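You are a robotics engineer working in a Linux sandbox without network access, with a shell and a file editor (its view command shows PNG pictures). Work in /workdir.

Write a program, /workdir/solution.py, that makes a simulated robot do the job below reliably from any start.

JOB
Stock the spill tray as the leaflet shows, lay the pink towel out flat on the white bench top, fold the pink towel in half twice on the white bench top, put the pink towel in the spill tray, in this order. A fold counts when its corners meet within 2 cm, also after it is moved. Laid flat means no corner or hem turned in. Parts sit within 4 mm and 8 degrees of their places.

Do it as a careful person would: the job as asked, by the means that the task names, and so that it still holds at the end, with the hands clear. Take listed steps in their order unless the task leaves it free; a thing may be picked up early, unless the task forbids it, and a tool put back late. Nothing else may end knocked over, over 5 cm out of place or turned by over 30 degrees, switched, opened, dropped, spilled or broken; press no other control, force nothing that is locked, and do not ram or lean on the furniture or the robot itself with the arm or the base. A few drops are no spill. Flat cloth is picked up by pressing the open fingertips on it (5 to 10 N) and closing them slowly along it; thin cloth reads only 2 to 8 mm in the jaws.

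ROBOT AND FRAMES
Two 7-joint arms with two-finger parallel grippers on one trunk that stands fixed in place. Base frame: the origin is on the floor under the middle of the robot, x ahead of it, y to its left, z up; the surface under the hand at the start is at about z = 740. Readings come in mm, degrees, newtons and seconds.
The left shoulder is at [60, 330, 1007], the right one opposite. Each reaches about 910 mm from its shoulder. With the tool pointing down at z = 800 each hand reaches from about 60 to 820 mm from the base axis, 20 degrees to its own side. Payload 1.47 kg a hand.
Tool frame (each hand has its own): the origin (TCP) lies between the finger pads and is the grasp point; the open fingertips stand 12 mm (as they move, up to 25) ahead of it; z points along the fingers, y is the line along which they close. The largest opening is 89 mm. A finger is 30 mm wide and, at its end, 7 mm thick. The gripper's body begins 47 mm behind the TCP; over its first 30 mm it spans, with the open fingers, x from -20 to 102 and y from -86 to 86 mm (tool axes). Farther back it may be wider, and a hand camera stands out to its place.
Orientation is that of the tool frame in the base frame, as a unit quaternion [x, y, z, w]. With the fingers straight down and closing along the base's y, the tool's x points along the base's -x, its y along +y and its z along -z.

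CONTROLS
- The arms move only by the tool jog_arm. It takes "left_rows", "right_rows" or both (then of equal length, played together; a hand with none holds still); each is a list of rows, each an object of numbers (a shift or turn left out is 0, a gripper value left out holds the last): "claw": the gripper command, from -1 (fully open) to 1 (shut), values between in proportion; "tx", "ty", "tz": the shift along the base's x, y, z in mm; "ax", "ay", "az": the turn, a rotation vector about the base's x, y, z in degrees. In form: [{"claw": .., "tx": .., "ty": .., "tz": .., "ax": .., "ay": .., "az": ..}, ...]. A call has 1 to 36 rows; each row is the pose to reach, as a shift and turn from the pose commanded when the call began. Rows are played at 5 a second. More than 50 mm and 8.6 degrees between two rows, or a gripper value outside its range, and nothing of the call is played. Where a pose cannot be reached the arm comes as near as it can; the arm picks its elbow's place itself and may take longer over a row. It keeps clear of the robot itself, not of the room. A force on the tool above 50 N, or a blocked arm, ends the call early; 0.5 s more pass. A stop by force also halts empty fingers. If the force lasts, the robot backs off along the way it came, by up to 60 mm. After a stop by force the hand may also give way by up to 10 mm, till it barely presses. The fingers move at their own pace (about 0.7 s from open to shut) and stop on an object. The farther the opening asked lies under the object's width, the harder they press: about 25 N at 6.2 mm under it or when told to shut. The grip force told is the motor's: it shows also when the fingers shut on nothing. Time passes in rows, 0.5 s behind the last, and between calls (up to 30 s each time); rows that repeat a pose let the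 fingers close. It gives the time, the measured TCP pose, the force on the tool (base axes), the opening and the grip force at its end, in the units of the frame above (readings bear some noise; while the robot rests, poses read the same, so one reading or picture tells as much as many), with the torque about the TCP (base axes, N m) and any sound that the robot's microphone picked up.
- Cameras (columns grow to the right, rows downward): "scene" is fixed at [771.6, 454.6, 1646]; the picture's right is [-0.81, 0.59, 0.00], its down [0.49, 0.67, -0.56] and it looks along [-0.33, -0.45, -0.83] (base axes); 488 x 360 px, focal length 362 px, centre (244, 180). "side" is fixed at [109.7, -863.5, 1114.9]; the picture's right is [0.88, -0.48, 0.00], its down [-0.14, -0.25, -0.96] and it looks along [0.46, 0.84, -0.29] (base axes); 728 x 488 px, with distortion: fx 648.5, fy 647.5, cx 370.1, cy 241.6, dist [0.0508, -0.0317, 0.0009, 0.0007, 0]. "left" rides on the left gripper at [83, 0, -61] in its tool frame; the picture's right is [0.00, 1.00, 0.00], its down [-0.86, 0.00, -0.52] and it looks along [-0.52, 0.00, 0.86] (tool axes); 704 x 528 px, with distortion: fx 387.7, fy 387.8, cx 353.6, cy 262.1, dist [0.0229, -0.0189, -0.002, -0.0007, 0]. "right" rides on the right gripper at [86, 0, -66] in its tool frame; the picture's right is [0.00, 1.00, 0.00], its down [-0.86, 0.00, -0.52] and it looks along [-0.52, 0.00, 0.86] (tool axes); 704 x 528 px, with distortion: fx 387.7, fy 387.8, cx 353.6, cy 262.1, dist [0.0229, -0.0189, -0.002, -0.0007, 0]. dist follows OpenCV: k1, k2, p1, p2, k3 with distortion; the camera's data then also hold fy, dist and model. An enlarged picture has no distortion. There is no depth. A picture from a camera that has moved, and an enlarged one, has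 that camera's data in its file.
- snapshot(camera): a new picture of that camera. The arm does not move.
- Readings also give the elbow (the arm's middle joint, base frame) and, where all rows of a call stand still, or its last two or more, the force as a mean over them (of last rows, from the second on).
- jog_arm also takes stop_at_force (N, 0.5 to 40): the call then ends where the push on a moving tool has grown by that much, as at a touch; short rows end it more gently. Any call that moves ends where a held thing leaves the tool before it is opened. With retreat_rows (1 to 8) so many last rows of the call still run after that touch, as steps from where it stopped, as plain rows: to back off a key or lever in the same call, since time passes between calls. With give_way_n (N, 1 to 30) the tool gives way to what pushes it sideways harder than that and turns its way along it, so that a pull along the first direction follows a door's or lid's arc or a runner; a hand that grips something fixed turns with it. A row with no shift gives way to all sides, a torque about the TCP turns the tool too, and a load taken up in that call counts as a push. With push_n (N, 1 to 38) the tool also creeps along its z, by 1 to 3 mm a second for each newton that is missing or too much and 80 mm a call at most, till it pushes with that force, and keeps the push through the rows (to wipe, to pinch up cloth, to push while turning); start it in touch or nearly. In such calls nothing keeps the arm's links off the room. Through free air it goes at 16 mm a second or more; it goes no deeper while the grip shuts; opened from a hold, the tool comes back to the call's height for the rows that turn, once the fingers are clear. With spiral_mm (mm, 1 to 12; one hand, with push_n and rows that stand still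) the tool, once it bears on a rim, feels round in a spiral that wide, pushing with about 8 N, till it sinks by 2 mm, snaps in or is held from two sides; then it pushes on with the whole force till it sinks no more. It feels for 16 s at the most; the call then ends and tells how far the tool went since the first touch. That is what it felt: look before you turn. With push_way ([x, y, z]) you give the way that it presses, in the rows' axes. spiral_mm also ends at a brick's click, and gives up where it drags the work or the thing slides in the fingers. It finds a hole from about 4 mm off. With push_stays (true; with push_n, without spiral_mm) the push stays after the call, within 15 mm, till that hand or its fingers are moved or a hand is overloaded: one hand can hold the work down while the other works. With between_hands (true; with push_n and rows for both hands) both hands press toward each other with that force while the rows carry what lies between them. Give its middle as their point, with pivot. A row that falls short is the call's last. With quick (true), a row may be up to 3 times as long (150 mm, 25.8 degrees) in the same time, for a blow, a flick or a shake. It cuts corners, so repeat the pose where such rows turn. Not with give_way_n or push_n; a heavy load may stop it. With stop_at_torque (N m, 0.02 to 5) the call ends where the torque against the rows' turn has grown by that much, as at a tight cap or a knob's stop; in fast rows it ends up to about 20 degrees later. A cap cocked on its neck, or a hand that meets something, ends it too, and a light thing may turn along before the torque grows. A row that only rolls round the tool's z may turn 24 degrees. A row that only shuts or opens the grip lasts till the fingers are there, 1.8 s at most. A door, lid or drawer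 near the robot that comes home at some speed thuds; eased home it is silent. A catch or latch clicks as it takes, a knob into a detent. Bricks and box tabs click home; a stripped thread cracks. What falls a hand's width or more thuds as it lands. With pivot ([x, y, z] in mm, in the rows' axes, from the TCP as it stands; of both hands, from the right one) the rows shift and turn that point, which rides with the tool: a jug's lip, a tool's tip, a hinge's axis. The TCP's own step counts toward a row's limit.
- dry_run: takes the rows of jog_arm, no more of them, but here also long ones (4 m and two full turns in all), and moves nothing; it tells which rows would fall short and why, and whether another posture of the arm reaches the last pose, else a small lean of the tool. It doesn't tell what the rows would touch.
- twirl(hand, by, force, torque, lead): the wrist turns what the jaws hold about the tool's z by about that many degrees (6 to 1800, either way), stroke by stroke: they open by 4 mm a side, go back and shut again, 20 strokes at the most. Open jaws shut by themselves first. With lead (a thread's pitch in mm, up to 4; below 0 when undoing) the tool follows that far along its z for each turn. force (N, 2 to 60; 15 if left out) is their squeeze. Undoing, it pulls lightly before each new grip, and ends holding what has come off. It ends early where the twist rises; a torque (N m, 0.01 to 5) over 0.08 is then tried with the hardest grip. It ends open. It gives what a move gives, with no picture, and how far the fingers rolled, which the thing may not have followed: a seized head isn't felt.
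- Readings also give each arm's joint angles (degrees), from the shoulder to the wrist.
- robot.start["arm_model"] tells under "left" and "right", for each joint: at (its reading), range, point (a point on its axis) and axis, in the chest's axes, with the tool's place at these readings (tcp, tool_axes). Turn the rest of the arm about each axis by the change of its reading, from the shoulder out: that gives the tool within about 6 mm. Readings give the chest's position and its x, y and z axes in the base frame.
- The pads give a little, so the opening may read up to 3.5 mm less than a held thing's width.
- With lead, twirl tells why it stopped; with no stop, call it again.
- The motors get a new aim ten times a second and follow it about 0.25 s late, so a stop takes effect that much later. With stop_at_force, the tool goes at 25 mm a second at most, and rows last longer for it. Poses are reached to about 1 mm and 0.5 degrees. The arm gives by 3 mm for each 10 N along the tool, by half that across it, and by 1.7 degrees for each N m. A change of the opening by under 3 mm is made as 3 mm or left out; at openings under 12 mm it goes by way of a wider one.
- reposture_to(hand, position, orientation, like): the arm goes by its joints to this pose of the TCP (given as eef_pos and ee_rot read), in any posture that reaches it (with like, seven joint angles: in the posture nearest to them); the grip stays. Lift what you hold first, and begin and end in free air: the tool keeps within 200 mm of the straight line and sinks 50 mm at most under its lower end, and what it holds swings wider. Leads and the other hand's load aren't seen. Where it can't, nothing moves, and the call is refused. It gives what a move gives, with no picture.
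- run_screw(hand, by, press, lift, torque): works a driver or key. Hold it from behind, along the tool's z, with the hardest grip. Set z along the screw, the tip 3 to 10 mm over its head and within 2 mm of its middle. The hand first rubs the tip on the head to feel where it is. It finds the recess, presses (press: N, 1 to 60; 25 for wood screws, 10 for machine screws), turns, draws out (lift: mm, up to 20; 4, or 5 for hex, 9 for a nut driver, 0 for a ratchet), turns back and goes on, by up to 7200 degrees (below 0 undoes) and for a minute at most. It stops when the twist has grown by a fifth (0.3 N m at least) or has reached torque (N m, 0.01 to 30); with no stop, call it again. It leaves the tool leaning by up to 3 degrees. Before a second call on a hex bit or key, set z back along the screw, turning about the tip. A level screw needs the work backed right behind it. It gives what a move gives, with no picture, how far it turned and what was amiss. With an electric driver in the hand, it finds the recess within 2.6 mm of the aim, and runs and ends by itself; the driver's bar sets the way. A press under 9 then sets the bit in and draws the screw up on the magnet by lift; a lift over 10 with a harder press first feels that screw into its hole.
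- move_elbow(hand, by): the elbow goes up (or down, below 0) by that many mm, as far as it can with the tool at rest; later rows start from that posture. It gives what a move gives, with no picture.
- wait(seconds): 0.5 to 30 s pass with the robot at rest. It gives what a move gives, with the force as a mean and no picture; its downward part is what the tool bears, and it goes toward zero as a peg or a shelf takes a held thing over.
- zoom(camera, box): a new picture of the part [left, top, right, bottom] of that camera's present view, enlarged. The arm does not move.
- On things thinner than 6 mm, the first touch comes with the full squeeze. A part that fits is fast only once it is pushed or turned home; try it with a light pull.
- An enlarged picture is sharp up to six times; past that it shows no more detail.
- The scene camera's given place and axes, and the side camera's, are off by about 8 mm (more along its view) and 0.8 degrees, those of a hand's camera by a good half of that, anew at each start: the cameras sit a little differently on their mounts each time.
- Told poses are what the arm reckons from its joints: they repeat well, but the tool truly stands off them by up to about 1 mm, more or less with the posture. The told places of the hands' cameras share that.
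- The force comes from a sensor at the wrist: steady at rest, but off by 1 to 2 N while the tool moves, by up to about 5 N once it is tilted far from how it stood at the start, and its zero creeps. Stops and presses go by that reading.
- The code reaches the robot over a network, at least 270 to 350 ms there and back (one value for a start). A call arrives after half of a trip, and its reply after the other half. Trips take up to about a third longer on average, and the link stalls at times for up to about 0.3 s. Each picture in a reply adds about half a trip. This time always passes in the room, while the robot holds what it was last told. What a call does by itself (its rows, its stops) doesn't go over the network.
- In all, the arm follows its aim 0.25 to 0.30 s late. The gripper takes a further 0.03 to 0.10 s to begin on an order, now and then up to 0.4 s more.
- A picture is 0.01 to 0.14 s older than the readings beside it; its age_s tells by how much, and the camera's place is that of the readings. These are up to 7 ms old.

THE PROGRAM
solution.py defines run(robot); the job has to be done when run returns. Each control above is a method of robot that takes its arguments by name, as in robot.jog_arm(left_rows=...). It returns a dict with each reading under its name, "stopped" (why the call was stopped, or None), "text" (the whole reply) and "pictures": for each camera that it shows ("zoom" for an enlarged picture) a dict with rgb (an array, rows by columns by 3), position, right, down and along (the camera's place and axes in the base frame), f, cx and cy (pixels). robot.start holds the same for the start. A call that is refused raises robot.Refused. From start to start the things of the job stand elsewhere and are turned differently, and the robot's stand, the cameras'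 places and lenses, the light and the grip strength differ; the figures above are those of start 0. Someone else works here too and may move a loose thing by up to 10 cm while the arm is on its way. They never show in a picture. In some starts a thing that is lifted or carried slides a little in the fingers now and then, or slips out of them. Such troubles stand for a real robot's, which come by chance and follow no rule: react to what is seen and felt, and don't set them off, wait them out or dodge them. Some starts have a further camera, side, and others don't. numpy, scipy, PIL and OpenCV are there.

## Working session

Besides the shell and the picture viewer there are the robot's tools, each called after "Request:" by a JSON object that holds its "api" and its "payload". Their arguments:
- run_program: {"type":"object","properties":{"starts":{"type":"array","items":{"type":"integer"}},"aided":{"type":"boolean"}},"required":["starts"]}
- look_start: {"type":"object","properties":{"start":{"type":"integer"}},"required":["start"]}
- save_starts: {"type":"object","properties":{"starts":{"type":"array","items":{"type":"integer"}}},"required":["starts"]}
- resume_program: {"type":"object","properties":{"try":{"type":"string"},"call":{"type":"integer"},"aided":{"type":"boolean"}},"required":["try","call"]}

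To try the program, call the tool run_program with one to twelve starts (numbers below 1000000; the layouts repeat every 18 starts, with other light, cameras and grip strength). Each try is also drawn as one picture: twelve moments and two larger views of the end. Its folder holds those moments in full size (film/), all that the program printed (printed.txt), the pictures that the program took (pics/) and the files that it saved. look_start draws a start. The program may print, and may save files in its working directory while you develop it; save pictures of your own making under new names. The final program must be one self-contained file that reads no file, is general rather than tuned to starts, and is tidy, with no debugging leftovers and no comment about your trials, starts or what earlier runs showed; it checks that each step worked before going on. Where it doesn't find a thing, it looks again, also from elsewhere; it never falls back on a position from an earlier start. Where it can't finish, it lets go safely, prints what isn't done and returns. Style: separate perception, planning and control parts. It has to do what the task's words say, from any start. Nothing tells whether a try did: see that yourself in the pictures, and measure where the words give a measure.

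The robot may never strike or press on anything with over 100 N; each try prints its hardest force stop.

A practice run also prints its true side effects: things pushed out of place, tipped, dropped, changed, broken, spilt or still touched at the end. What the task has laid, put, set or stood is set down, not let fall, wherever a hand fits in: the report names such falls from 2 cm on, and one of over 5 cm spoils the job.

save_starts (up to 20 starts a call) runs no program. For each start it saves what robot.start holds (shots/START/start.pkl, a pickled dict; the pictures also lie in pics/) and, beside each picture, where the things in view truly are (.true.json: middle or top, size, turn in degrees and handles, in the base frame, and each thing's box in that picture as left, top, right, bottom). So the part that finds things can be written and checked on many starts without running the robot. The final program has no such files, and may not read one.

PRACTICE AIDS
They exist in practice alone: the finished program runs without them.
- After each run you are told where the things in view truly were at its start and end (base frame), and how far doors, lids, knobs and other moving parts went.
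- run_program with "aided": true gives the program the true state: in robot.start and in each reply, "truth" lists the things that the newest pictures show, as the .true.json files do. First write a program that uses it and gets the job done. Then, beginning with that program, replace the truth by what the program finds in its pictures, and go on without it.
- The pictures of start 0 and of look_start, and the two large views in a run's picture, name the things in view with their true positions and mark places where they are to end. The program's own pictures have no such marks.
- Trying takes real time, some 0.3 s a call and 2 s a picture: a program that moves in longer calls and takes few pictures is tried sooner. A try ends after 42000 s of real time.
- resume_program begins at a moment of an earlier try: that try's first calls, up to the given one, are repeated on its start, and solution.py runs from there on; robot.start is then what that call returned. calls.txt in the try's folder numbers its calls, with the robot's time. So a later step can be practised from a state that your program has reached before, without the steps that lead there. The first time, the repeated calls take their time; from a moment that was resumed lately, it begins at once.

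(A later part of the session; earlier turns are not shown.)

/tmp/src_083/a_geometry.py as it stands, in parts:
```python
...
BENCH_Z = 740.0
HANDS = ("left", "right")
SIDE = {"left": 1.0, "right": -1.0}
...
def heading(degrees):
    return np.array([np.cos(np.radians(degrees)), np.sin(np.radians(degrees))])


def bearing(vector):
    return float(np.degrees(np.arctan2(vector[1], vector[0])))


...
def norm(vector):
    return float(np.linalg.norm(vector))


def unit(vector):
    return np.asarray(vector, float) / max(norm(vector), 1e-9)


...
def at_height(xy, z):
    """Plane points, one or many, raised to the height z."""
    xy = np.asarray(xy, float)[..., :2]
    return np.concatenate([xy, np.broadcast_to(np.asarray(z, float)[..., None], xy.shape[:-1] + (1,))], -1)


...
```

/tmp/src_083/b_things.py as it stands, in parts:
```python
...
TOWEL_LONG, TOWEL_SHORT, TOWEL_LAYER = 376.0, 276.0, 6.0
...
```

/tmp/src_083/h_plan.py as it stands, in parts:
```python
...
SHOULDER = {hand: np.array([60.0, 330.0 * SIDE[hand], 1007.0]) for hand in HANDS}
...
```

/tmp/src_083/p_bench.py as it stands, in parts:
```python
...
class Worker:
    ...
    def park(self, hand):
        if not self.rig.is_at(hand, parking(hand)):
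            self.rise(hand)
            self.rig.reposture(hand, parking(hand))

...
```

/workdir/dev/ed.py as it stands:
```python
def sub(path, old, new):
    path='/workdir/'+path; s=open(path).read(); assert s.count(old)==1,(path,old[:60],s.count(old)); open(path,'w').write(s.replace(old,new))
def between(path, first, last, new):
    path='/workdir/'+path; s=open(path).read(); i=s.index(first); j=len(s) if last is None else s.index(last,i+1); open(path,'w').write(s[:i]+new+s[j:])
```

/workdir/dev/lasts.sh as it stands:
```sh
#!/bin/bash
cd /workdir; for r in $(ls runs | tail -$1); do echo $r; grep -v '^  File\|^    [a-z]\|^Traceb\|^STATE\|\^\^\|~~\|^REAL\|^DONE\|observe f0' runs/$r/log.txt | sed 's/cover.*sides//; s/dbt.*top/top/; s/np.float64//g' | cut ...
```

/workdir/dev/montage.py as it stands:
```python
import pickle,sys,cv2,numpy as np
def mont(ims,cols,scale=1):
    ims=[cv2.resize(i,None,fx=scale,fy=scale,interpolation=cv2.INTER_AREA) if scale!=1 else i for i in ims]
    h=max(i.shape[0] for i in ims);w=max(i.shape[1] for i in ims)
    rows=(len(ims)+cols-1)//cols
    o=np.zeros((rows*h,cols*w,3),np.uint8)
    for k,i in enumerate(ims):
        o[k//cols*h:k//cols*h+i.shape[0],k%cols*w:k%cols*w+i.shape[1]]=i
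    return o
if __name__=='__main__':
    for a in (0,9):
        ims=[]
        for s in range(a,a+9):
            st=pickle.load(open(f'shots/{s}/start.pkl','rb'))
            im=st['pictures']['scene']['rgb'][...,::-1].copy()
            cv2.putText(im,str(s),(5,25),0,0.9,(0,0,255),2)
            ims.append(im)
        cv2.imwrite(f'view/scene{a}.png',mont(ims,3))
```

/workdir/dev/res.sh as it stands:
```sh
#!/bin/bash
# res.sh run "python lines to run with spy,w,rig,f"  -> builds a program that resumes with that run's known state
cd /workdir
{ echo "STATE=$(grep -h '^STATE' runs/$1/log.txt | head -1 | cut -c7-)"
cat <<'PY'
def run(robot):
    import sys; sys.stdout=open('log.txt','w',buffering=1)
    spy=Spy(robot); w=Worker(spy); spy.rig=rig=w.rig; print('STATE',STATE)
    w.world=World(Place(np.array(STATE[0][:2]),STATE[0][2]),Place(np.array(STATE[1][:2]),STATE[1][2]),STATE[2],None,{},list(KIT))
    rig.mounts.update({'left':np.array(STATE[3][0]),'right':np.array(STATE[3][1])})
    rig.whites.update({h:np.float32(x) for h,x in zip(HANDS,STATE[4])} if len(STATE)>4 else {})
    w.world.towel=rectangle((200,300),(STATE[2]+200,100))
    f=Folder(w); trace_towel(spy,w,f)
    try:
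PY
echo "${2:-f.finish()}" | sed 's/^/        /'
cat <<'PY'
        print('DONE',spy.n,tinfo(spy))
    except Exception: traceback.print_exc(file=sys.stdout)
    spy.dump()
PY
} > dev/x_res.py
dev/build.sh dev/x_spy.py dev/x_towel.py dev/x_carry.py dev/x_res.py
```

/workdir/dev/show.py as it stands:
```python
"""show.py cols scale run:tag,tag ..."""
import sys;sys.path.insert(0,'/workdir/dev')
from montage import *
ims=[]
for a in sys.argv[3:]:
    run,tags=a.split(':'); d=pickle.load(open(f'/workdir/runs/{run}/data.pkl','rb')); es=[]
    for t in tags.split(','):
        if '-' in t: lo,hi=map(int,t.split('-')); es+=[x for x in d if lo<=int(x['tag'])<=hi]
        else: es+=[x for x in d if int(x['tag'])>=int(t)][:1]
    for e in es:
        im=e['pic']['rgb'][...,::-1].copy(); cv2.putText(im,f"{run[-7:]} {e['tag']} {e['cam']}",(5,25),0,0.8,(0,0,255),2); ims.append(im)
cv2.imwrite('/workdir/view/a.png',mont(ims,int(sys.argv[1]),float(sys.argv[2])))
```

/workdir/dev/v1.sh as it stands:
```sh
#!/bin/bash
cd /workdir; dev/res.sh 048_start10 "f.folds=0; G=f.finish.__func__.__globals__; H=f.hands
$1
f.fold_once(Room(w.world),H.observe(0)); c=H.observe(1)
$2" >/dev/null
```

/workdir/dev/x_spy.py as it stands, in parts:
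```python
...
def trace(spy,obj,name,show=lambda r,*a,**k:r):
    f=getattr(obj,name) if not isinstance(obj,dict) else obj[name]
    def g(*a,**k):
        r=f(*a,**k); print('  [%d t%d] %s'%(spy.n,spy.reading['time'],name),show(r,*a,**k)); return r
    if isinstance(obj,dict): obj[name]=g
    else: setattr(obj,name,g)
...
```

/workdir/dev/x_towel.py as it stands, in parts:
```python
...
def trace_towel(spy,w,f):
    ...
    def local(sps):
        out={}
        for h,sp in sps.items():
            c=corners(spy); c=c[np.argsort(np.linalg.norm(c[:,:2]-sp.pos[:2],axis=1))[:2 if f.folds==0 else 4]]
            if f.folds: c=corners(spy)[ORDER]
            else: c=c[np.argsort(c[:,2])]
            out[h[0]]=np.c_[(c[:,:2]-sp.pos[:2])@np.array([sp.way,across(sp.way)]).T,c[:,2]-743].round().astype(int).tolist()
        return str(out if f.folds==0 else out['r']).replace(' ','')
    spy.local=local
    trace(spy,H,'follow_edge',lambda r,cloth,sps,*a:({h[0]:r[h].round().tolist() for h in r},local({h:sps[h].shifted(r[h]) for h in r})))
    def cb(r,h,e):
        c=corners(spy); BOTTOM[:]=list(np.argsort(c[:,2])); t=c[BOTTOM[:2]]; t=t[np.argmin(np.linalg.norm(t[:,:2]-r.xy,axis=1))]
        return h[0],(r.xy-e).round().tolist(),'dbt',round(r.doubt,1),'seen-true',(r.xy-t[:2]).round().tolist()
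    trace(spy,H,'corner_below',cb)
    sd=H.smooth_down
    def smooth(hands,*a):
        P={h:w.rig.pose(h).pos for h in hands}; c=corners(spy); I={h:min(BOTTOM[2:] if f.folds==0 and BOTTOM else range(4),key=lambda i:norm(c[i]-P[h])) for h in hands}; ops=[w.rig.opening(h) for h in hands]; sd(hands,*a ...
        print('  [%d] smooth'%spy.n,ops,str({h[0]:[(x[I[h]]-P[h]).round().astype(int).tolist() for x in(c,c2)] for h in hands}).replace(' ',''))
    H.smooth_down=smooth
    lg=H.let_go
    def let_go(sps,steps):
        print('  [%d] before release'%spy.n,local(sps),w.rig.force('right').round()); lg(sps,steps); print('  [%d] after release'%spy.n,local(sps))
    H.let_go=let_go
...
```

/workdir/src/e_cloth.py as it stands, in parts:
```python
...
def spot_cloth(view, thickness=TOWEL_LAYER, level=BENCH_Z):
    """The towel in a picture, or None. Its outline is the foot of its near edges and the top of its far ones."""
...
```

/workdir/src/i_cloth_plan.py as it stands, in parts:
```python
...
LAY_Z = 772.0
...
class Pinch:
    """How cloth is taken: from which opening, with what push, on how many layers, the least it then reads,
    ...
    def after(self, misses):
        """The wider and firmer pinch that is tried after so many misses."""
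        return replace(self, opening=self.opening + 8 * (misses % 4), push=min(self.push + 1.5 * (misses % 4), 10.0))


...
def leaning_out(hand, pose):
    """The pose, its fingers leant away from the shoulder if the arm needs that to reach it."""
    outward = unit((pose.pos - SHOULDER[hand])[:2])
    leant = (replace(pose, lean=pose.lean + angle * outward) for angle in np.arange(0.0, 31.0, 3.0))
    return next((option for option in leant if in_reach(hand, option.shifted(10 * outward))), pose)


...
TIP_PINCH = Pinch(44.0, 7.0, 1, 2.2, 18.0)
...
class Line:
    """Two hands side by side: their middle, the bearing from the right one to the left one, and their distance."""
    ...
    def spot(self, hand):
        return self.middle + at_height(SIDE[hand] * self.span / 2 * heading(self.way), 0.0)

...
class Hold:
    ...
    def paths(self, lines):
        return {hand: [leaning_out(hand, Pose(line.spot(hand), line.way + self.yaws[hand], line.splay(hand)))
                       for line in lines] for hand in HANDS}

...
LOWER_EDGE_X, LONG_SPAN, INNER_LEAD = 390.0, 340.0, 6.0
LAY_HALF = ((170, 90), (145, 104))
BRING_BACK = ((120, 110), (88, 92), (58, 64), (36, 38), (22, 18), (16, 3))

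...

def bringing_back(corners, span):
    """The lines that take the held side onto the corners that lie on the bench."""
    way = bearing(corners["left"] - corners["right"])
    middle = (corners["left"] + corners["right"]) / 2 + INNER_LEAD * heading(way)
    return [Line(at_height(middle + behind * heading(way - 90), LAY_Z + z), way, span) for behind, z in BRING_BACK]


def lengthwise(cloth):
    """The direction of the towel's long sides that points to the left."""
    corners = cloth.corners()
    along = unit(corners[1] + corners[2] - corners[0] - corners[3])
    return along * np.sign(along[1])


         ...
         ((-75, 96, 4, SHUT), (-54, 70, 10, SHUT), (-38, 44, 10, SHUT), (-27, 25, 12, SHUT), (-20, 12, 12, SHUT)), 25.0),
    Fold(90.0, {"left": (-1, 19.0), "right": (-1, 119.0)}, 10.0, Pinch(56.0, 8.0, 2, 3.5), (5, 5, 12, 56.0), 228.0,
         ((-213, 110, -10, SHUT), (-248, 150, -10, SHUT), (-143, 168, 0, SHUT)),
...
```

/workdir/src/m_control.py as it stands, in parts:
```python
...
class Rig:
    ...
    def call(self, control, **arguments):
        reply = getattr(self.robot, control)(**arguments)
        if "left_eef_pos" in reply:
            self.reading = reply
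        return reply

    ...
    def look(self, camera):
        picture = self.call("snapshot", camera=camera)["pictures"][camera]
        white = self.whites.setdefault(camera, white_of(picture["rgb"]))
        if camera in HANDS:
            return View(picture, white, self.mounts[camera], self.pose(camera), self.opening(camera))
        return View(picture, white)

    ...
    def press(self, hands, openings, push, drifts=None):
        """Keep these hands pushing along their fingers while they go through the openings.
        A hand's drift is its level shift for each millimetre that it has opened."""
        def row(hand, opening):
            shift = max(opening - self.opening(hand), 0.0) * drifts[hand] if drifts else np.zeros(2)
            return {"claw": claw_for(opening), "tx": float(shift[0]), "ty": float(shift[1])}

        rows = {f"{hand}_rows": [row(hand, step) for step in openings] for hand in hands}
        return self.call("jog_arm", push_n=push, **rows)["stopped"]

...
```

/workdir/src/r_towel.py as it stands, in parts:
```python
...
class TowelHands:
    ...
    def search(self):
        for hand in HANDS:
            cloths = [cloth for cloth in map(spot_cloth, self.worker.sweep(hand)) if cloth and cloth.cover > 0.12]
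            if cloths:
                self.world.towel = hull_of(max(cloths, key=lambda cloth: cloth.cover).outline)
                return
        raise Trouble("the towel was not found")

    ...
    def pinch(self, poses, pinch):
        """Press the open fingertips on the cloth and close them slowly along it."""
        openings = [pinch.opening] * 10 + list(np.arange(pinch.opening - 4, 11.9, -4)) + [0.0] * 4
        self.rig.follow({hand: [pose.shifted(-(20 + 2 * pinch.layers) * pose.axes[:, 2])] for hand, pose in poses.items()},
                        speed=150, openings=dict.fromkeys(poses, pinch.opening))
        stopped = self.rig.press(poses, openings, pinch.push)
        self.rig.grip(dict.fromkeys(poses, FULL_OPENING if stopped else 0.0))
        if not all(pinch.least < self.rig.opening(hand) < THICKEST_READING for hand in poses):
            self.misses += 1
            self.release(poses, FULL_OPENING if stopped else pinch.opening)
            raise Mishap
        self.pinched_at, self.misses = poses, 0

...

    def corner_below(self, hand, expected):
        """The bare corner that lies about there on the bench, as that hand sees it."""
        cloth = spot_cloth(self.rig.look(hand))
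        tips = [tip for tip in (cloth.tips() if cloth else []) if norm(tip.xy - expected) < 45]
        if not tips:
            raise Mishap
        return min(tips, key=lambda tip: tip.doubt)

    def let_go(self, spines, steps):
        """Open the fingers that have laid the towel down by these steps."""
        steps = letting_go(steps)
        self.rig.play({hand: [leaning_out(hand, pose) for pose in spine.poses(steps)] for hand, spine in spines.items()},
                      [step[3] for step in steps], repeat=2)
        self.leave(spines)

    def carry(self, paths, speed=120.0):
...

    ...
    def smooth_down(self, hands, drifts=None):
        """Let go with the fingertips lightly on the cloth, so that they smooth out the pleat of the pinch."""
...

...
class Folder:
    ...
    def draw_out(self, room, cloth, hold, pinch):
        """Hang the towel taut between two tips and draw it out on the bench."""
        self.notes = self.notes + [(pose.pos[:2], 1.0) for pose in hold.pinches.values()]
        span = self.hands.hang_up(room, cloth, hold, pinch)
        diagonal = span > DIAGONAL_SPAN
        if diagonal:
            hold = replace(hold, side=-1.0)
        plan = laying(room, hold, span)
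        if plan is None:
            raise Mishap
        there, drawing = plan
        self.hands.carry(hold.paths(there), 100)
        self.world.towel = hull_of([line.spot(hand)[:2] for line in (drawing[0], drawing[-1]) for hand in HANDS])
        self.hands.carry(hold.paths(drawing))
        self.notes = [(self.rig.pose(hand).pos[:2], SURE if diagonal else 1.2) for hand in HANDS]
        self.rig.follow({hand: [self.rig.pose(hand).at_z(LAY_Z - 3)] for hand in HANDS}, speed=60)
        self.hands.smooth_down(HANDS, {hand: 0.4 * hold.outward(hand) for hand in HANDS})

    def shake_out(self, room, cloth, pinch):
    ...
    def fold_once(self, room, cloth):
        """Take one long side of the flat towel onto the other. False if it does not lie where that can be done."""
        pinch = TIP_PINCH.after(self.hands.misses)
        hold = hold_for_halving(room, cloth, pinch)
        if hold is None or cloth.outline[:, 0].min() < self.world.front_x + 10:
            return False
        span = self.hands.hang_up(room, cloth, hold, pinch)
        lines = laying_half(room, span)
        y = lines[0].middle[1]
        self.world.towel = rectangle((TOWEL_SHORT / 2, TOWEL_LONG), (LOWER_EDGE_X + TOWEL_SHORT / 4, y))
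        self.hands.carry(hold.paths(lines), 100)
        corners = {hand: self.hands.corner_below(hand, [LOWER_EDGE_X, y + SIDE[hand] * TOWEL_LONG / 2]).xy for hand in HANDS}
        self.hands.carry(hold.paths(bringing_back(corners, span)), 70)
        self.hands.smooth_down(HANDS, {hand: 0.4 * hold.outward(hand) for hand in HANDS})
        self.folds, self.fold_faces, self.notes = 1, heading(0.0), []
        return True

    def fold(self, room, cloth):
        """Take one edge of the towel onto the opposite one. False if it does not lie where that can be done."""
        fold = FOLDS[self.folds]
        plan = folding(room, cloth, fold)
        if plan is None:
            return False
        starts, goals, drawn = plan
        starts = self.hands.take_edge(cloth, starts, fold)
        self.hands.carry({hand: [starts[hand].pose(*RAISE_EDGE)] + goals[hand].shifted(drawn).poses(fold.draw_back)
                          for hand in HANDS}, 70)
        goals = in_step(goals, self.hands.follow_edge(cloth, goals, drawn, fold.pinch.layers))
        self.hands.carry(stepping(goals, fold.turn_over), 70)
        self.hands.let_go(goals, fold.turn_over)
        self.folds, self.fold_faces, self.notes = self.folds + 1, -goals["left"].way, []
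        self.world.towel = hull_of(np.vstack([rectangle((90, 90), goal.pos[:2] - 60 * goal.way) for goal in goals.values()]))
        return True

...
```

View /workdir/view/a.png

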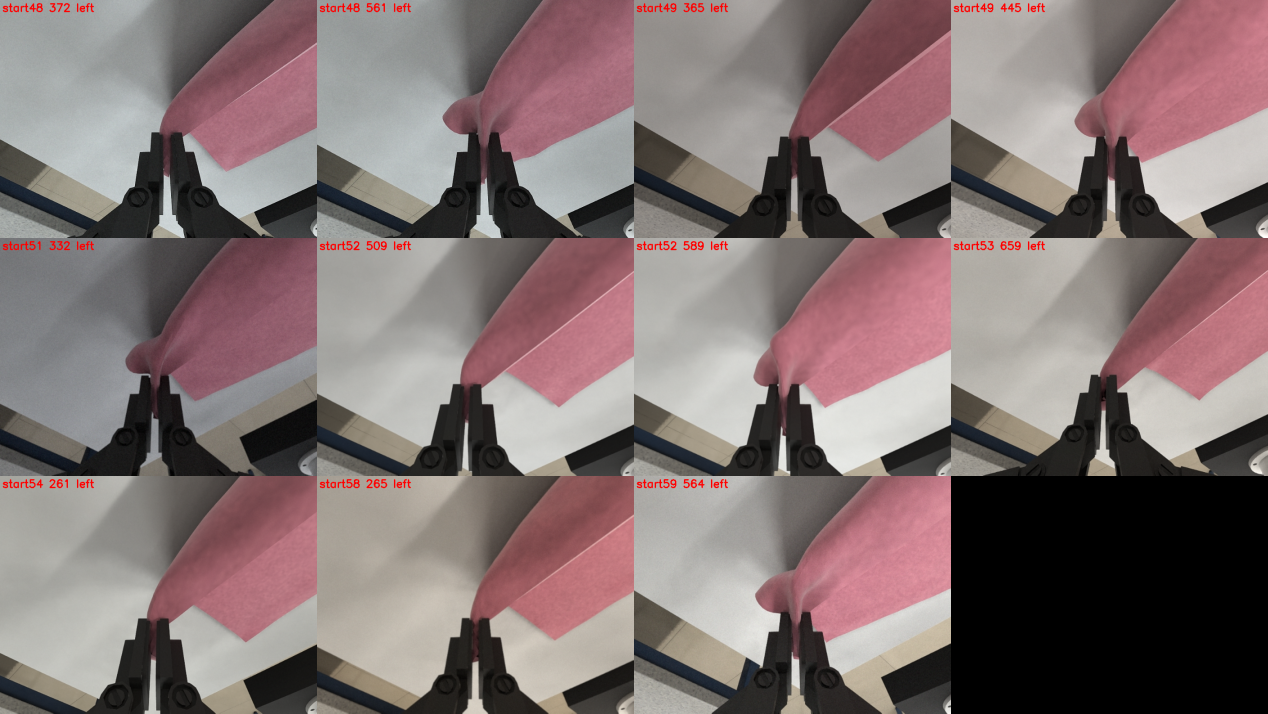

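```bash
cd /workdir && for s in 51 53 54 56 58 59; do echo "== $s"; awk '/observe f1/{p=1} p&&/take|follow_edge|release|scoop|hanging/{print} /REJECTED|NO PLAN|stretch|shake/{p=0}' runs/090_start$s/log.txt | grep -v "take {'[a-z]*': '[0-9@]*'} \|@[345][0-9]', " | sed "s/^ *\[[0-9 t]*\] //; s/np.float64//; s/\.0\b//g; s/'//g; s/, /,/g; s/ release//; s/{left.*} {/{/" | cut -c1-110; done
```

```text
== 51
take {l: 11.3,r: 7.4}
follow_edge ({l: [-33,-196],r: [-34,-199]},[[22,18,2],[19,16,12],[-139,-3,183],[-140,-10,169]])
before [[21,20,3],[18,18,13],[-25,12,34],[-29,5,21]] [3. 0. 0.]
after [[19,21,1],[18,19,11],[18,13,27],[6,6,29]]
unscooped [[-181,-73,1],[-179,-72,11],[-179,-66,27],[-166,-60,29]]
scoop {r: (12.1,(1.2))}
scooped [[-181,-74,2],[-178,-73,11],[-177,-68,27],[-164,-62,26]]
hanging [[23,-61,-182],[15,-57,-182],[1,-68,-163],[-10,-72,-143]] lean [-0. -0.]
before [[-198,-67,7],[-200,-62,14],[-183,-72,26],[-170,-78,26]] [ 1.  0. -0.]
after [[-198,-67,7],[-200,-62,14],[-183,-72,26],[-170,-78,26]]
== 53
take {l: 10.8,r: 6.4}
follow_edge ({l: [6,-164],r: [3,-165]},[[18,13,0],[16,13,9],[-137,-5,191],[-147,-16,158]])
before [[18,14,0],[15,16,11],[-21,4,49],[-43,0,21]] [-0. -1.  0.]
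after [[17,15,0],[15,17,6],[28,13,15],[19,16,22]]
unscooped [[-174,-72,0],[-172,-73,6],[-186,-69,15],[-176,-72,22]]
scoop {r: (9.2,(4.1))}
scooped [[-173,-68,0],[-171,-68,6],[-184,-65,14],[-173,-68,20]]
hanging [[17,-68,-173],[9,-59,-172],[-6,-60,-172],[-20,-72,-149]] lean [-0.  0.]
before [[-187,-71,4],[-189,-62,10],[-192,-63,18],[-179,-75,23]] [ 0. -1. -1.]
after [[-187,-71,4],[-189,-63,10],[-193,-64,18],[-179,-75,23]]
== 54
take {l: 10.8,r: 10.8}
follow_edge ({l: [-6,-178],r: [-8,-177]},[[23,16,0],[16,12,6],[-121,-24,169],[-127,-21,149]])
before [[23,17,0],[16,13,6],[-30,2,23],[-48,5,21]] [-0.  0.  0.]
after [[23,17,0],[16,13,6],[55,1,0],[32,12,13]]
unscooped [[-170,-78,0],[-163,-74,6],[-204,-64,0],[-179,-74,13]]
scoop {r: (10.4,(2.7))}
scooped [[-171,-79,0],[-163,-76,5],[-205,-65,0],[-178,-76,11]]
hanging [[20,-64,-175],[9,-70,-152],[-29,-19,-182],[-23,-58,-166]] lean [-0.  0.]
before [[-187,-73,4],[-169,-73,10],[-219,-26,43],[-197,-60,21]] [-0.  2.  0.]
after [[-187,-73,4],[-170,-74,10],[-219,-26,43],[-197,-60,21]]
== 56
take {l: 10.8,r: 8.4}
follow_edge ({l: [-57,-209],r: [-54,-209]},[[24,16,3],[19,12,22],[-122,-18,173],[-126,-21,154]])
before [[24,15,4],[17,10,24],[-27,8,27],[-41,5,20]] [ 1.  0. -1.]
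after [[24,15,0],[22,12,6],[41,19,19],[29,20,19]]
== 58
take {l: 10.4,r: 7.6}
follow_edge ({l: [-46,-195],r: [-46,-196]},[[17,17,0],[19,17,9],[-137,-6,184],[-145,-16,160]])
before [[17,17,0],[19,17,10],[-25,13,35],[-40,3,20]] [ 3. -0.  0.]
after [[17,17,0],[19,18,8],[20,14,23],[12,10,25]]
take {l: 10.8,r: 7.6}
== 59
take {l: 7.9,r: 6.8}
follow_edge ({l: [-42,-212],r: [-43,-215]},[[16,15,2],[16,11,19],[-134,-23,204],[-145,-21,159]])
before [[16,15,2],[15,10,22],[-17,-2,56],[-41,0,22]] [1. 0. 0.]
after [[16,15,1],[18,10,10],[24,11,16],[12,12,24]]
unscooped [[-177,-73,1],[-179,-68,10],[-186,-68,16],[-174,-69,24]]
scoop {r: (11.2,(2.5))}
scooped [[-174,-72,1],[-175,-67,9],[-180,-67,15],[-168,-68,21]]
hanging [[21,-66,-175],[12,-58,-176],[-3,-60,-162],[-17,-73,-143]] lean [0. 0.]
before [[-194,-70,6],[-196,-60,13],[-185,-64,17],[-170,-77,20]] [ 1.  1. -0.]
after [[-194,-70,6],[-197,-60,13],[-185,-64,16],[-171,-77,20]]
take {l: 8.6,r: 9.7}
follow_edge ({l: [-10,-180],r: [-10,-179]},[[14,15,0],[16,15,9],[-130,-12,183],[-141,-23,159]])
before [[14,15,0],[16,15,9],[-26,11,37],[-44,-1,21]] [ 4.  1. -1.]
after [[13,15,0],[16,15,6],[43,10,8],[30,6,14]]
unscooped [[-167,-75,0],[-170,-75,6],[-197,-70,8],[-185,-66,14]]
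scoop {r: (11.2,(2.1))}
scooped [[-161,-74,0],[-164,-74,6],[-190,-69,7],[-177,-65,14]]
hanging [[17,-61,-168],[-4,-68,-166],[-23,-65,-173],[-23,-77,-151]] lean [-0.  0.]
before [[-181,-67,4],[-185,-64,10],[-201,-65,15],[-184,-73,20]] [1. 0. 1.]
after [[-181,-67,4],[-185,-64,9],[-201,-65,14],[-184,-73,20]]
```

```bash
cd /workdir && python - <<'EOF'
import re,glob,pickle,numpy as np
T=[]
for f in sorted(glob.glob('runs/090_*/log.txt')):
    s=open(f).read(); fx=eval(re.search('STATE (.*)',s)[1])[2]; last=None
    for m in re.finditer(r"(?:.*press (.*)\n)?  \[(\d+)\] take FAILED (\{.*?\}) (.*)",s):
        key=re.sub(r'@\d+','',m[3])
        if key!=last: print(f[14:16],m[2],fx,re.sub(r"np.float64|'| |array|\.0?\b",'',(m[1] or '')+m[3]+m[4])); T.append('%s:%d'%(f[5:16],int(m[2])-6))
        last=key
open('/tmp/T','w').write(' '.join(T))
EOF
```

```text
48 394 220.0 {left:1@16,right:3@16}{left:([411.,400.,875.]),right:([391.,-2.,878.])}
49 202 218.0 {left:2@19,right:1@9}{left:([461.,125.,877.]),right:([270.,-10.,875.])}
49 220 218.0 {left:3@19,right:2@19}{left:([324.,421.,874.]),right:([461.,123.,877.])}
49 284 218.0 {left:2@15,right:0@18}{left:([423.,436.,875.]),right:([360.,51.,877.])}
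49 566 218.0 {l:(436,(7639),(36))}{left:2@7}{left:([433.,465.,874.])}
51 244 318.0 {l:(12,(7646),(511))}{left:2@16}{left:([450.,488.,873.])}
51 613 318.0 {l:(0,(7682),(498))}{left:3@15}{left:([427.,113.,876.])}
53 222 218.0 {l:(40,(7643),(193))}{left:2@10}{left:([405.,438.,874.])}
53 408 218.0 {left:1@12,right:0@15}{left:([316.,380.,875.]),right:([314.,47.,877.])}
53 506 218.0 {left:0@10,right:2@15}{left:([323.,413.,875.]),right:([370.,-29.,877.])}
53 557 218.0 {l:(56,(7623),(529))}{left:0@8}{left:([321.,415.,872.])}
53 714 218.0 {left:0@18,right:3@10}{left:([484.,148.,878.]),right:([285.,-3.,874.])}
53 732 218.0 {left:1@19,right:0@21}{left:([301.,425.,874.]),right:([482.,147.,877.])}
55 276 270.0 {left:2@20,right:1@11}{left:([511.,150.,878.]),right:([336.,-5.,874.])}
55 327 270.0 {l:(548,(7621),(443))}{left:3@15}{left:([336.,433.,872.])}
56 243 220.0 {left:2@8,right:3@16}{left:([423.,467.,875.]),right:([328.,147.,878.])}
56 261 220.0 {left:2@13,right:0@16}{left:([429.,466.,874.]),right:([458.,55.,876.])}
58 507 218.0 {l:(396,(7645),(161))}{left:2@5}{left:([387.,461.,875.])}
58 520 218.0 {l:(396,(7643),(49))}{left:3@115}{left:([387.,106.,874.])}
```

```bash
cd /workdir && grep -h "stopped:" runs/090_*/log.txt | sed 's/\[[0-9]*\]//; s/row [0-9]*//; s/[0-9.]\+/N/g' | sort | uniq -c; for s in 54:352 56:507 56:527 59:238 56:593 58:373; do grep -h "\[${s#*:} t" runs/090_start${s%:*}/log.txt | cut -c1-90; done; grep -h -A3 "\[49[0-9] t\|\[50[0-9] t" runs/090_start49/log.txt | cut -c1-150 | head -8; python dev/show.py 4 0.45 090_start49:491,497,498,655,656 090_start52:195,201,202
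```

```text
     40    stopped: stopped in  (left hand): the force on the tool changed by as much as was asked; the 
     22    stopped: stopped in  (left hand): the held thing left the tool; the commanded pose is now the
      3    stopped: stopped in  (left hand): the held thing left the tool; the commanded pose is now the 
     63    stopped: stopped in  (right hand): the force on the tool changed by as much as was asked; the
      8    stopped: stopped in  (right hand): the force on the tool changed by as much as was asked; the 
     11    stopped: stopped in  (right hand): the held thing left the tool; the commanded pose is now th
  [352 t761] observe f0 cover 1.01 mid [510  89] ang -88 sides [376 275 378 277] mis [2 4 
  [507 t1134] observe f0 cover 1.00 mid [398  93] ang 89 sides [377 273 371 278] mis [ 5  
  [527 t1194] observe f0 cover 1.02 mid [413  91] ang -88 sides [377 274 378 274] mis [2 6
  [238 t540] observe f0 cover 1.02 mid [505  91] ang -88 sides [377 278 375 279] mis [3 7 
  [593 t1390] observe f2 cover 0.26 mid [393 116] ang -3 sides [183 129 194 142] mis [13  
  [373 t818] observe f2 cover 0.25 mid [409 120] ang -3 sides [171 134 191 141] mis [21  5
  [491 t1143] observe f0 cover 0.53 mid [390 190] ang -21 sides [257 249 469  92] mis [184  82 100] dbt 0.0 | open 0.51 top 781 z[21, 7, 0, 4] d01,12,
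  MISHAP 
  [501 t1165] recover 
  [503 t1167] observe f0 cover 0.53 mid [390 190] ang -21 sides [257 251 470  90] mis [186  82 101] dbt 0.0 | open 0.51 top 781 z[21, 7, 0, 4] d01,12,
  MISHAP 
  [513 t1187] recover 
  [515 t1190] observe f0 cover 0.53 mid [389 190] ang -20 sides [256 248 469  93] mis [183  82 100] dbt 0.0 | open 0.51 top 781 z[21, 7, 0, 4] d01,12,
```

View /workdir/view/a.png

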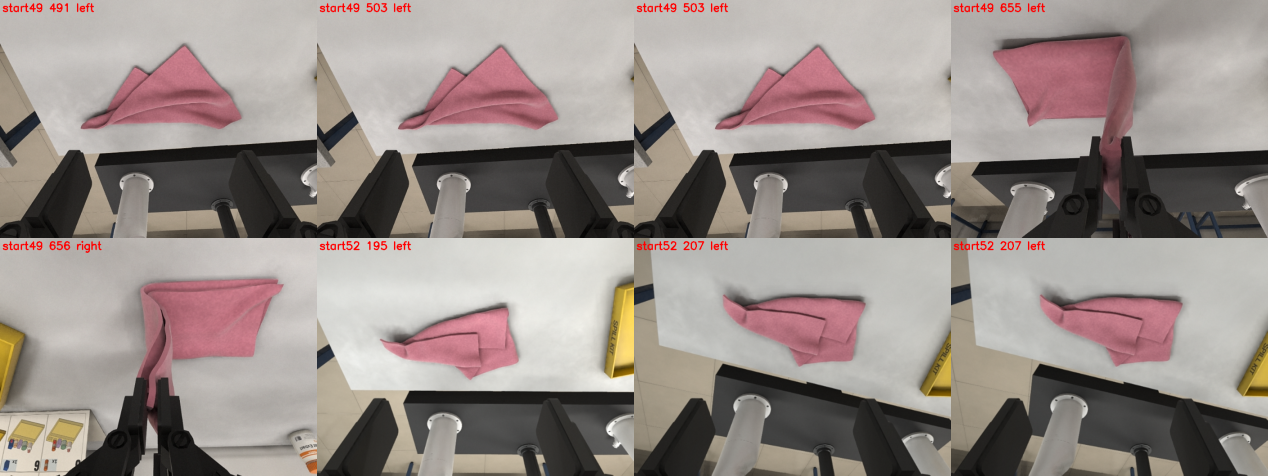

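```bash
cd /workdir && sed -n 491,503p runs/090_start49/calls.txt | paste -sd' '; sed -n 195,207p runs/090_start52/calls.txt | paste -sd' '; grep -h "FELL SHORT\|LOST" runs/090_*/log.txt | sed 's/array//g; s/\. *,/,/g; s/  */ /g' | cut -c1-330; grep -B1 -A3 "\[195 t" runs/090_start52/log.txt | cut -c1-100
```

```text
491 1143.5 s snapshot 492 1146.3 s reposture_to 493 1148.7 s reposture_to 494 1151.5 s jog_arm 495 1151.8 s snapshot 496 1153.3 s jog_arm 497 1155.3 s jog_arm 498 1158.0 s reposture_to 499 1160.0 s jog_arm 500 1162.0 s jog_arm 501 1165.2 s reposture_to 502 1167.1 s reposture_to 503 1167.4 s snapshot
195 415.1 s snapshot 196 419.3 s reposture_to 197 423.0 s reposture_to 198 425.0 s jog_arm 199 425.4 s snapshot 200 427.0 s jog_arm 201 429.2 s jog_arm 202 433.6 s reposture_to 203 435.7 s jog_arm 204 437.8 s jog_arm 205 440.9 s reposture_to 206 443.4 s reposture_to 207 443.9 s snapshot
 [269] carry LOST {'l': (6.1, ([ 408, 211, 1155.]), ([ 410, 208, 1160.])), 'r': (1.7, ([ 409, -32, 1154.]), ([ 410, -30, 1160.]))}
 [483] FELL SHORT {'right': (([336, 218, 934.]), ([ 318, 182, 1100.]), -4, [44.7, 44.7, 40.5, 65.8, -38.1, 90.4, -92.9])} ['row 1 (row 1: the arm would meet the other arm; short by 12.0 mm and 0.0 degrees)']
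 [594] carry LOST {'l': (1.2, ([ 469, 287, 1158.]), ([ 470, 286, 1160.])), 'r': (4.7, ([ 469, -34, 1155.]), ([ 470, -30, 1160.]))}
 [402] carry LOST {'l': (0.0, ([ 408, 291, 1160.]), ([ 408, 291, 1160.])), 'r': (4.8, ([ 409, -31, 1160.]), ([ 408, -30, 1160.]))}
 [315] FELL SHORT {'right': (([339, 211, 945.]), ([ 329, 193, 1100.]), 8, [28.6, 56.0, 74.5, 70.6, -63.5, 99.9, -94.7])} ['row 2 (row 2: the arm would meet the other arm; short by 35.0 mm and 0.0 degrees)']
 [428] FELL SHORT {'left': (([ 178, 375, 1008.]), ([178, 375, 973.]), 225, [-155.9, 84.4, 162.3, 156.5, -18.5, 106.9, 61.9]), 'right': (([178, 55, 991.]), ([178, 55, 973.]), -45, [15.5, -22.7, 50.6, 126.7, 18.8, 69.3, -77.9])} ["row 19 (row 19: the arm would meet the robot's body; short by 18.0 mm and 0.0 degrees)"]
 [428] carry LOST {'l': (4.1, ([ 178, 375, 1008.]), ([178, 375, 973.])), 'r': (4.8, ([178, 55, 991.]), ([178, 55, 973.]))}
 [487] carry LOST {'l': (0.4, ([405, 367, 820.]), ([ 460, 286, 1160.])), 'r': (4.8, ([401, 38, 817.]), ([ 460, -30, 1160.]))}
 [557] FELL SHORT {'right': (([343, 192, 952.]), ([ 341, 188, 1100.]), 7, [24.7, 52.1, 73.6, 75.5, -60.1, 97.8, -94.6])} ['row 2 (row 2: the arm would meet the other arm; short by 29.0 mm and 0.0 degrees)']
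 [397] carry LOST {'l': (4.5, ([332, 391, 772.]), ([331, 391, 772.])), 'r': (0.0, ([331, 38, 772.]), ([331, 39, 772.]))}
 [588] FELL SHORT {'right': (([330, 200, 935.]), ([ 317, 177, 1100.]), -6, [40.4, 40.5, 42.6, 73.6, -37.0, 87.7, -89.8])} ['row 1 (row 1: the arm would meet the other arm; short by 12.0 mm and 0.0 degrees)']
 [369] FELL SHORT {'right': (([342, 218, 933.]), ([ 321, 177, 1100.]), -6, [45.1, 44.5, 38.8, 65.6, -37.3, 89.7, -92.0])} ['row 1 (row 1: the arm would meet the other arm; short by 14.0 mm and 0.0 degrees)']
 [489] carry LOST {'l': (7.6, ([ 406, 324, 1122.]), ([ 408, 302, 1160.])), 'r': (0.0, ([ 404, 17, 1120.]), ([ 408, -2, 1160.]))}
 [299] FELL SHORT {'right': (([341, 217, 933.]), ([ 322, 181, 1100.]), -4, [44.4, 44.5, 40.1, 66.3, -38.2, 89.7, -93.3])} ['row 1 (row 1: the arm would meet the other arm; short by 14.0 mm and 0.0 degrees)']
 [427] FELL SHORT {'right': (([320, 202, 946.]), ([ 316, 193, 1100.]), 6, [26.5, 54.1, 75.4, 75.4, -61.3, 99.1, -90.2])} ['row 2 (row 2: the arm would meet the other arm; short by 35.0 mm and 0.0 degrees)']
 [487] FELL SHORT {'right': (([396, 274, 882.]), ([398, 276, 894.]), -267, [40.7, 60.5, 47.4, 50.7, -40.7, 81.8, 162.9])} []
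  [192 t409] shake_out 
  [195 t414] observe f0 cover 0.43 mid [381 252] ang -2 sides [337 160 344  68] mis [208  72  60] db
  MISHAP 
  [205 t440] recover 
  [207 t443] observe f0 cover 0.43 mid [384 248] ang -2 sides [329 161 337  72] mis [204  71  59] db
```

```bash
cd /workdir && cat > /tmp/e.py <<'EOF'
exec(open('/workdir/dev/ed.py').read())
P='src/m_control.py'
sub(P,'''        A hand's drift is its level shift for each millimetre that it has opened."""''','''        A hand's drift is its level shift for each millimetre that it has opened. True if a hand was overloaded."""''')
sub(P,'''        return self.call("jog_arm", push_n=push, **rows)["stopped"]''','''        return "limit" in (self.call("jog_arm", push_n=push, **rows)["stopped"] or "")''')
P='src/r_towel.py'
s=open('/workdir/'+P).read().replace("stopped = self.rig.press","overloaded = self.rig.press").replace("FULL_OPENING if stopped else","FULL_OPENING if overloaded else"); open('/workdir/'+P,'w').write(s)
between(P,"    def corner_below(self","    def let_go(self",'''    def lower_edge(self, expected):
        """The towel's edge that lies about there on the bench, and how many of its corners the hands see bare."""
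        tips = {}
        for hand in HANDS:
            cloth = spot_cloth(self.rig.look(hand))
            for tip in cloth.tips() if cloth else ():
                if tip.doubt < 1.0 and norm(tip.xy - expected.spot(hand)[:2]) < 80:
                    tips[hand] = tip
        if not tips:
            raise Mishap
        return long_side(tips), len(tips)

''')
between(P,"        corners = {hand: self.hands.corner_below","        self.hands.smooth_down(HANDS, {hand: 0.4 * hold.outward(hand) for hand in HANDS})\n        self.folds, self.fold_faces, self.notes = 1",'''        edge, _ = self.hands.lower_edge(Line(np.array([LOWER_EDGE_X, y, BENCH_Z]), 90.0, TOWEL_LONG))
        self.hands.carry(hold.paths(bringing_back(edge, span)[:1]), 70)
        edge, corners = self.hands.lower_edge(edge)
        if corners < 2:
            raise Mishap
        self.hands.carry(hold.paths(bringing_back(edge, span)[1:]), 70)
''')
sub(P,"        pinch = TIP_PINCH.after(self.hands.misses)\n        hold = hold_for","        pinch = HALVING_PINCH.after(self.hands.misses)\n        hold = hold_for")
sub(P,'''        self.hands.let_go(goals, fold.turn_over)
''','''        self.hands.let_go(goals, fold.turn_over)
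        self.worker.park("left")
''')
P='src/i_cloth_plan.py'
between(P,"def bringing_back","def lengthwise",'''def long_side(tips):
    """The long side that faces the robot, from one or both of its corners."""
    hand, tip = next(iter(tips.items()))
    way = bearing(tips["left"].xy - tips["right"].xy) if len(tips) == 2 else bearing(tip.inward) + 90 + 45 * SIDE[hand]
    middle = np.mean([tip.xy - SIDE[hand] * TOWEL_LONG / 2 * heading(way) for hand, tip in tips.items()], 0)
    return Line(at_height(middle, BENCH_Z), way, TOWEL_LONG)


def bringing_back(edge, span):
    """The lines that take the held side onto the one that lies on the bench."""
    middle = edge.middle[:2] + INNER_LEAD * heading(edge.way)
    return [Line(at_height(middle + behind * heading(edge.way - 90), LAY_Z + z), edge.way, span) for behind, z in BRING_BACK]


''')
sub(P,"BRING_BACK = ((120, 110),","HALVING_PINCH = TIP_PINCH\nBRING_BACK = ((142, 104), (120, 110),")
sub(P,'''    """The pose, its fingers leant away from the shoulder if the arm needs that to reach it."""
    outward = unit((pose.pos - SHOULDER[hand])[:2])
''','''    """The pose, its fingers leant so that the wrist is neither out of reach nor right over the shoulder."""
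    outward, distance = unit((pose.pos - SHOULDER[hand])[:2]), norm((pose.pos - SHOULDER[hand])[:2])
    pose = replace(pose, lean=pose.lean - max(210.0 - distance, 0.0) / 4.3 * outward)
''')
sub(P,'{"left": (-1, 19.0), "right": (-1, 119.0)}','{"left": (1, 114.0), "right": (1, 14.0)}')
P='dev/x_towel.py'
between(P,"    def cb(r,h,e):","    sd=H.smooth_down",'''    def cb(r,e):
        c=corners(spy); BOTTOM[:]=list(np.argsort(c[:,2])); t=c[BOTTOM[:2]]; t=t[np.argsort(-t[:,1])]
        return str((r[1],(r[0].middle-e.middle)[:2].round().tolist(),round(r[0].way-90),'seen-true',[(r[0].spot(h)-x)[:2].round().tolist() for h,x in zip(HANDS,t)])).replace('.0','')
    trace(spy,H,'lower_edge',cb)
''')
sub(P,"out if f.folds==0 else out['r']","out if f.folds==0 else out.get('r','left only')")
EOF
python /tmp/e.py; dev/v1.sh "G['HALVING_PINCH']=Pinch(44.,7.,1,2.2,44.); G['BRING_BACK']=((150,90),(125,96),(100,84),(78,60),(60,36),(48,18),(42,3)); G['LAY_HALF']=((165,78),(150,88))"
```

```text
(no output)
```

Request:
{"api": "resume_program", "payload": {"try": "048_start10", "call": 335, "aided": true}}

```text
start 10: the program ran to its end; ended at 825 s after 27 calls; force stops 0; side effects: none; picture: runs/091_start10/film.png
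truly, at the start (base frame, mm): spill tray middle [552.0, -402.0, 756.0], turned 26.0 degrees; disinfectant bottle middle [763.0, 202.0, 796.0], turned -31.0 degrees; absorbent shaker middle [660.0, 171.0, 785.0], turned 12.0 degrees; glove pack middle [433.0, 369.0, 782.0], turned -27.0 degrees; waste bag roll middle [824.0, 286.0, 787.0], turned -118.0 degrees; wipe pack middle [688.0, 39.0, 777.0], turned -21.0 degrees; pink towel middle [449.0, -66.0, 760.0], its own corners [[476.0, -41.0, 743.0], [507.0, -177.0, 743.0], [361.0, -170.0, 743.0], [433.0, -14.0, 794.0]], 32% lying open; white bench top top [678.0, -130.0, 740.0], turned -90.0 degrees; spill tray top [566.0, -433.0, 744.0], turned 26.0 degrees
truly, at the end (base frame, mm): spill tray middle [552.0, -402.0, 756.0], turned 26.0 degrees; disinfectant bottle middle [423.0, -354.0, 800.0], turned -64.0 degrees; absorbent shaker middle [472.0, -332.0, 789.0], turned -24.0 degrees; glove pack middle [517.0, -309.0, 786.0], turned -154.0 degrees; waste bag roll middle [554.0, -291.0, 791.0], turned -152.0 degrees; wipe pack middle [596.0, -272.0, 781.0], turned -65.0 degrees; pink towel middle [463.0, 208.0, 746.0], its own corners [[374.0, 390.0, 743.0], [410.0, 14.0, 743.0], [415.0, 19.0, 753.0], [391.0, 390.0, 750.0]], 53% lying open; white bench top top [678.0, -130.0, 740.0], turned -90.0 degrees; spill tray top [566.0, -433.0, 744.0], turned 26.0 degrees
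```

```bash
cd /workdir && dev/v1.sh "G['HALVING_PINCH']=Pinch(44.,7.,1,2.2,8.)"
```

```text
(no output)
```

Request:
{"api": "resume_program", "payload": {"try": "048_start10", "call": 335, "aided": true}}

```text
start 10: the program ran to its end; ended at 828 s after 30 calls; force stops 0; side effects: none; picture: runs/092_start10/film.png
truly, at the start (base frame, mm): spill tray middle [552.0, -402.0, 756.0], turned 26.0 degrees; disinfectant bottle middle [763.0, 202.0, 796.0], turned -31.0 degrees; absorbent shaker middle [660.0, 171.0, 785.0], turned 12.0 degrees; glove pack middle [433.0, 369.0, 782.0], turned -27.0 degrees; waste bag roll middle [824.0, 286.0, 787.0], turned -118.0 degrees; wipe pack middle [688.0, 39.0, 777.0], turned -21.0 degrees; pink towel middle [449.0, -66.0, 760.0], its own corners [[476.0, -41.0, 743.0], [507.0, -177.0, 743.0], [361.0, -170.0, 743.0], [433.0, -14.0, 794.0]], 32% lying open; white bench top top [678.0, -130.0, 740.0], turned -90.0 degrees; spill tray top [566.0, -433.0, 744.0], turned 26.0 degrees
truly, at the end (base frame, mm): spill tray middle [552.0, -402.0, 756.0], turned 26.0 degrees; disinfectant bottle middle [423.0, -354.0, 800.0], turned -64.0 degrees; absorbent shaker middle [472.0, -332.0, 789.0], turned -24.0 degrees; glove pack middle [517.0, -309.0, 786.0], turned -154.0 degrees; waste bag roll middle [554.0, -291.0, 791.0], turned -152.0 degrees; wipe pack middle [596.0, -272.0, 781.0], turned -65.0 degrees; pink towel middle [451.0, 211.0, 746.0], its own corners [[356.0, 385.0, 743.0], [399.0, 14.0, 743.0], [407.0, 29.0, 766.0], [371.0, 388.0, 754.0]], 54% lying open; white bench top top [678.0, -130.0, 740.0], turned -90.0 degrees; spill tray top [566.0, -433.0, 744.0], turned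 26.0 degrees
```

```bash
cd /workdir && dev/lasts.sh 2; python dev/show.py 5 0.4 091_start10:15-40 092_start10:15-40
```

```text
091_start10
  [10] take {'left': '3@46', 'right': '2@44'} {'l': 3.2, 'r': 6.0}
  [12 t790] stretch ('span', 305, 'side', -1.0)
  [16 t800] lower_edge (2, [14, -10], 2, 'seen-true', [[-1, -1], [-2, -1]])
  [19 t802] lower_edge (2, [9, -1], 4, 'seen-true', [[0, -1], [-2, -1]])
  [22] smooth [3.2, 4.8] {'l':[[-30,22,-26],[-53,24,-26]],'r':[[-31,-31,-15],[-51,-43,-23]]}
  [27 t824] observe f1  [369 135 377 136] mis [10  6  3] top 756  REL [[-5, 5], [-17, 0]]
092_start10
  [10] take {'left': '3@10', 'right': '2@8'} {'l': 4.0, 'r': 4.4}
  [15 t792] stretch ('span', 348, 'side', -1.0)
  [19 t802] lower_edge (2, [-5, -14], 4, 'seen-true', [[-1, -2], [-2, -1]])
  [22 t804] lower_edge (2, [0, 1], 4, 'seen-true', [[-0, -1], [-3, -0]])
  [25] smooth [4.0, 4.4] {'l':[[-8,5,-14],[-20,7,-22]],'r':[[-4,-5,-8],[-4,-5,-8]]}
  [30 t827] observe f1  [369 132 379 135] mis [10  9  3] top 766  REL [[-8, 15], [-15, 3]]
```

View /workdir/view/a.png

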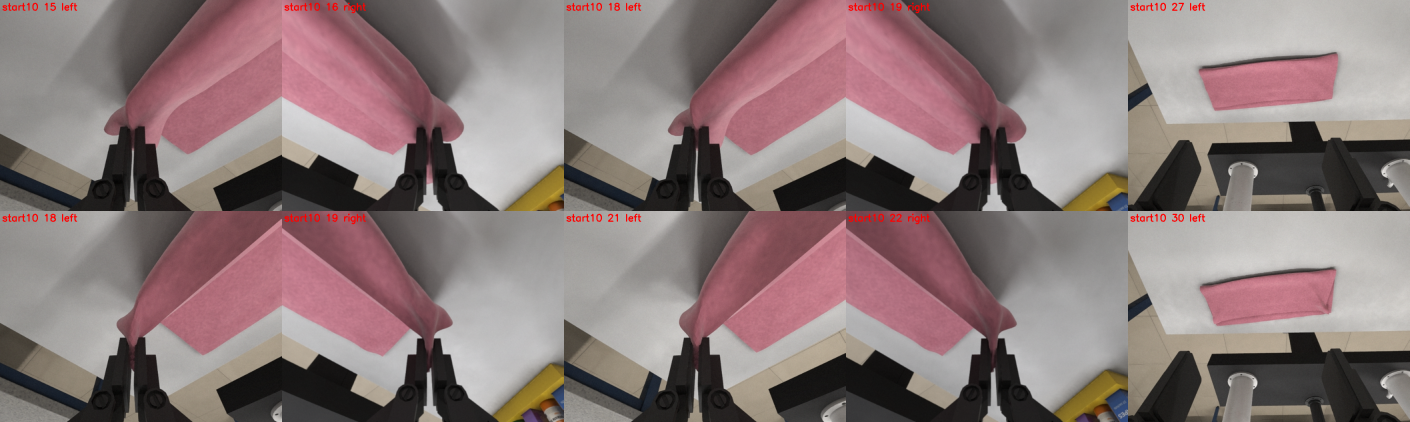

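```bash
cd /workdir && cat > /tmp/e.py <<'EOF'
exec(open('/workdir/dev/ed.py').read())
P='src/i_cloth_plan.py'
between(P,"LOWER_EDGE_X, LONG_SPAN","\n\ndef laying_half",'''LOWER_EDGE_X, LONG_SPAN, INNER_LEAD = 395.0, 305.0, 6.0
HALVING_PINCH = Pinch(44.0, 7.0, 1, 2.2, 46.0)
LAY_HALF = ((160, 78), (150, 88))
BRING_BACK = ((146, 90), (125, 96), (98, 84), (74, 60), (55, 36), (43, 18), (37, 3))
''')
EOF
python /tmp/e.py; dev/v1.sh "p0=rig.press; rig.press=lambda h,o,p,d=None: rig.open_slowly(h,60) if d else p0(h,o,p); G['BRING_BACK']=BRING_BACK[:-1]+((37,9),)"
```

```text
(no output)
```

Request:
{"api": "resume_program", "payload": {"try": "048_start10", "call": 335, "aided": true}}

```text
start 10: the program ran to its end; ended at 791 s after 12 calls; force stops 0; side effects: none; picture: runs/093_start10/film.png
truly, at the start (base frame, mm): spill tray middle [552.0, -402.0, 756.0], turned 26.0 degrees; disinfectant bottle middle [763.0, 202.0, 796.0], turned -31.0 degrees; absorbent shaker middle [660.0, 171.0, 785.0], turned 12.0 degrees; glove pack middle [433.0, 369.0, 782.0], turned -27.0 degrees; waste bag roll middle [824.0, 286.0, 787.0], turned -118.0 degrees; wipe pack middle [688.0, 39.0, 777.0], turned -21.0 degrees; pink towel middle [449.0, -66.0, 760.0], its own corners [[476.0, -41.0, 743.0], [507.0, -177.0, 743.0], [361.0, -170.0, 743.0], [433.0, -14.0, 794.0]], 32% lying open; white bench top top [678.0, -130.0, 740.0], turned -90.0 degrees; spill tray top [566.0, -433.0, 744.0], turned 26.0 degrees
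truly, at the end (base frame, mm): spill tray middle [552.0, -402.0, 756.0], turned 26.0 degrees; disinfectant bottle middle [423.0, -354.0, 800.0], turned -64.0 degrees; absorbent shaker middle [472.0, -332.0, 789.0], turned -24.0 degrees; glove pack middle [517.0, -309.0, 786.0], turned -154.0 degrees; waste bag roll middle [554.0, -291.0, 791.0], turned -152.0 degrees; wipe pack middle [596.0, -272.0, 781.0], turned -65.0 degrees; pink towel middle [503.0, 132.0, 743.0], its own corners [[633.0, 323.0, 745.0], [637.0, -53.0, 747.0], [370.0, -51.0, 744.0], [363.0, 309.0, 743.0]], 98% lying open; white bench top top [678.0, -130.0, 740.0], turned -90.0 degrees; spill tray top [566.0, -433.0, 744.0], turned 26.0 degrees
```

```bash
cd /workdir && dev/v1.sh "G['HALVING_PINCH']=Pinch(52.,7.,1,2.2,50.); p0=rig.press; rig.press=lambda h,o,p,d=None: p0(h,o,p,{k:v*[0,1] for k,v in d.items()}) if d else p0(h,o,p)"
```

```text
(no output)
```

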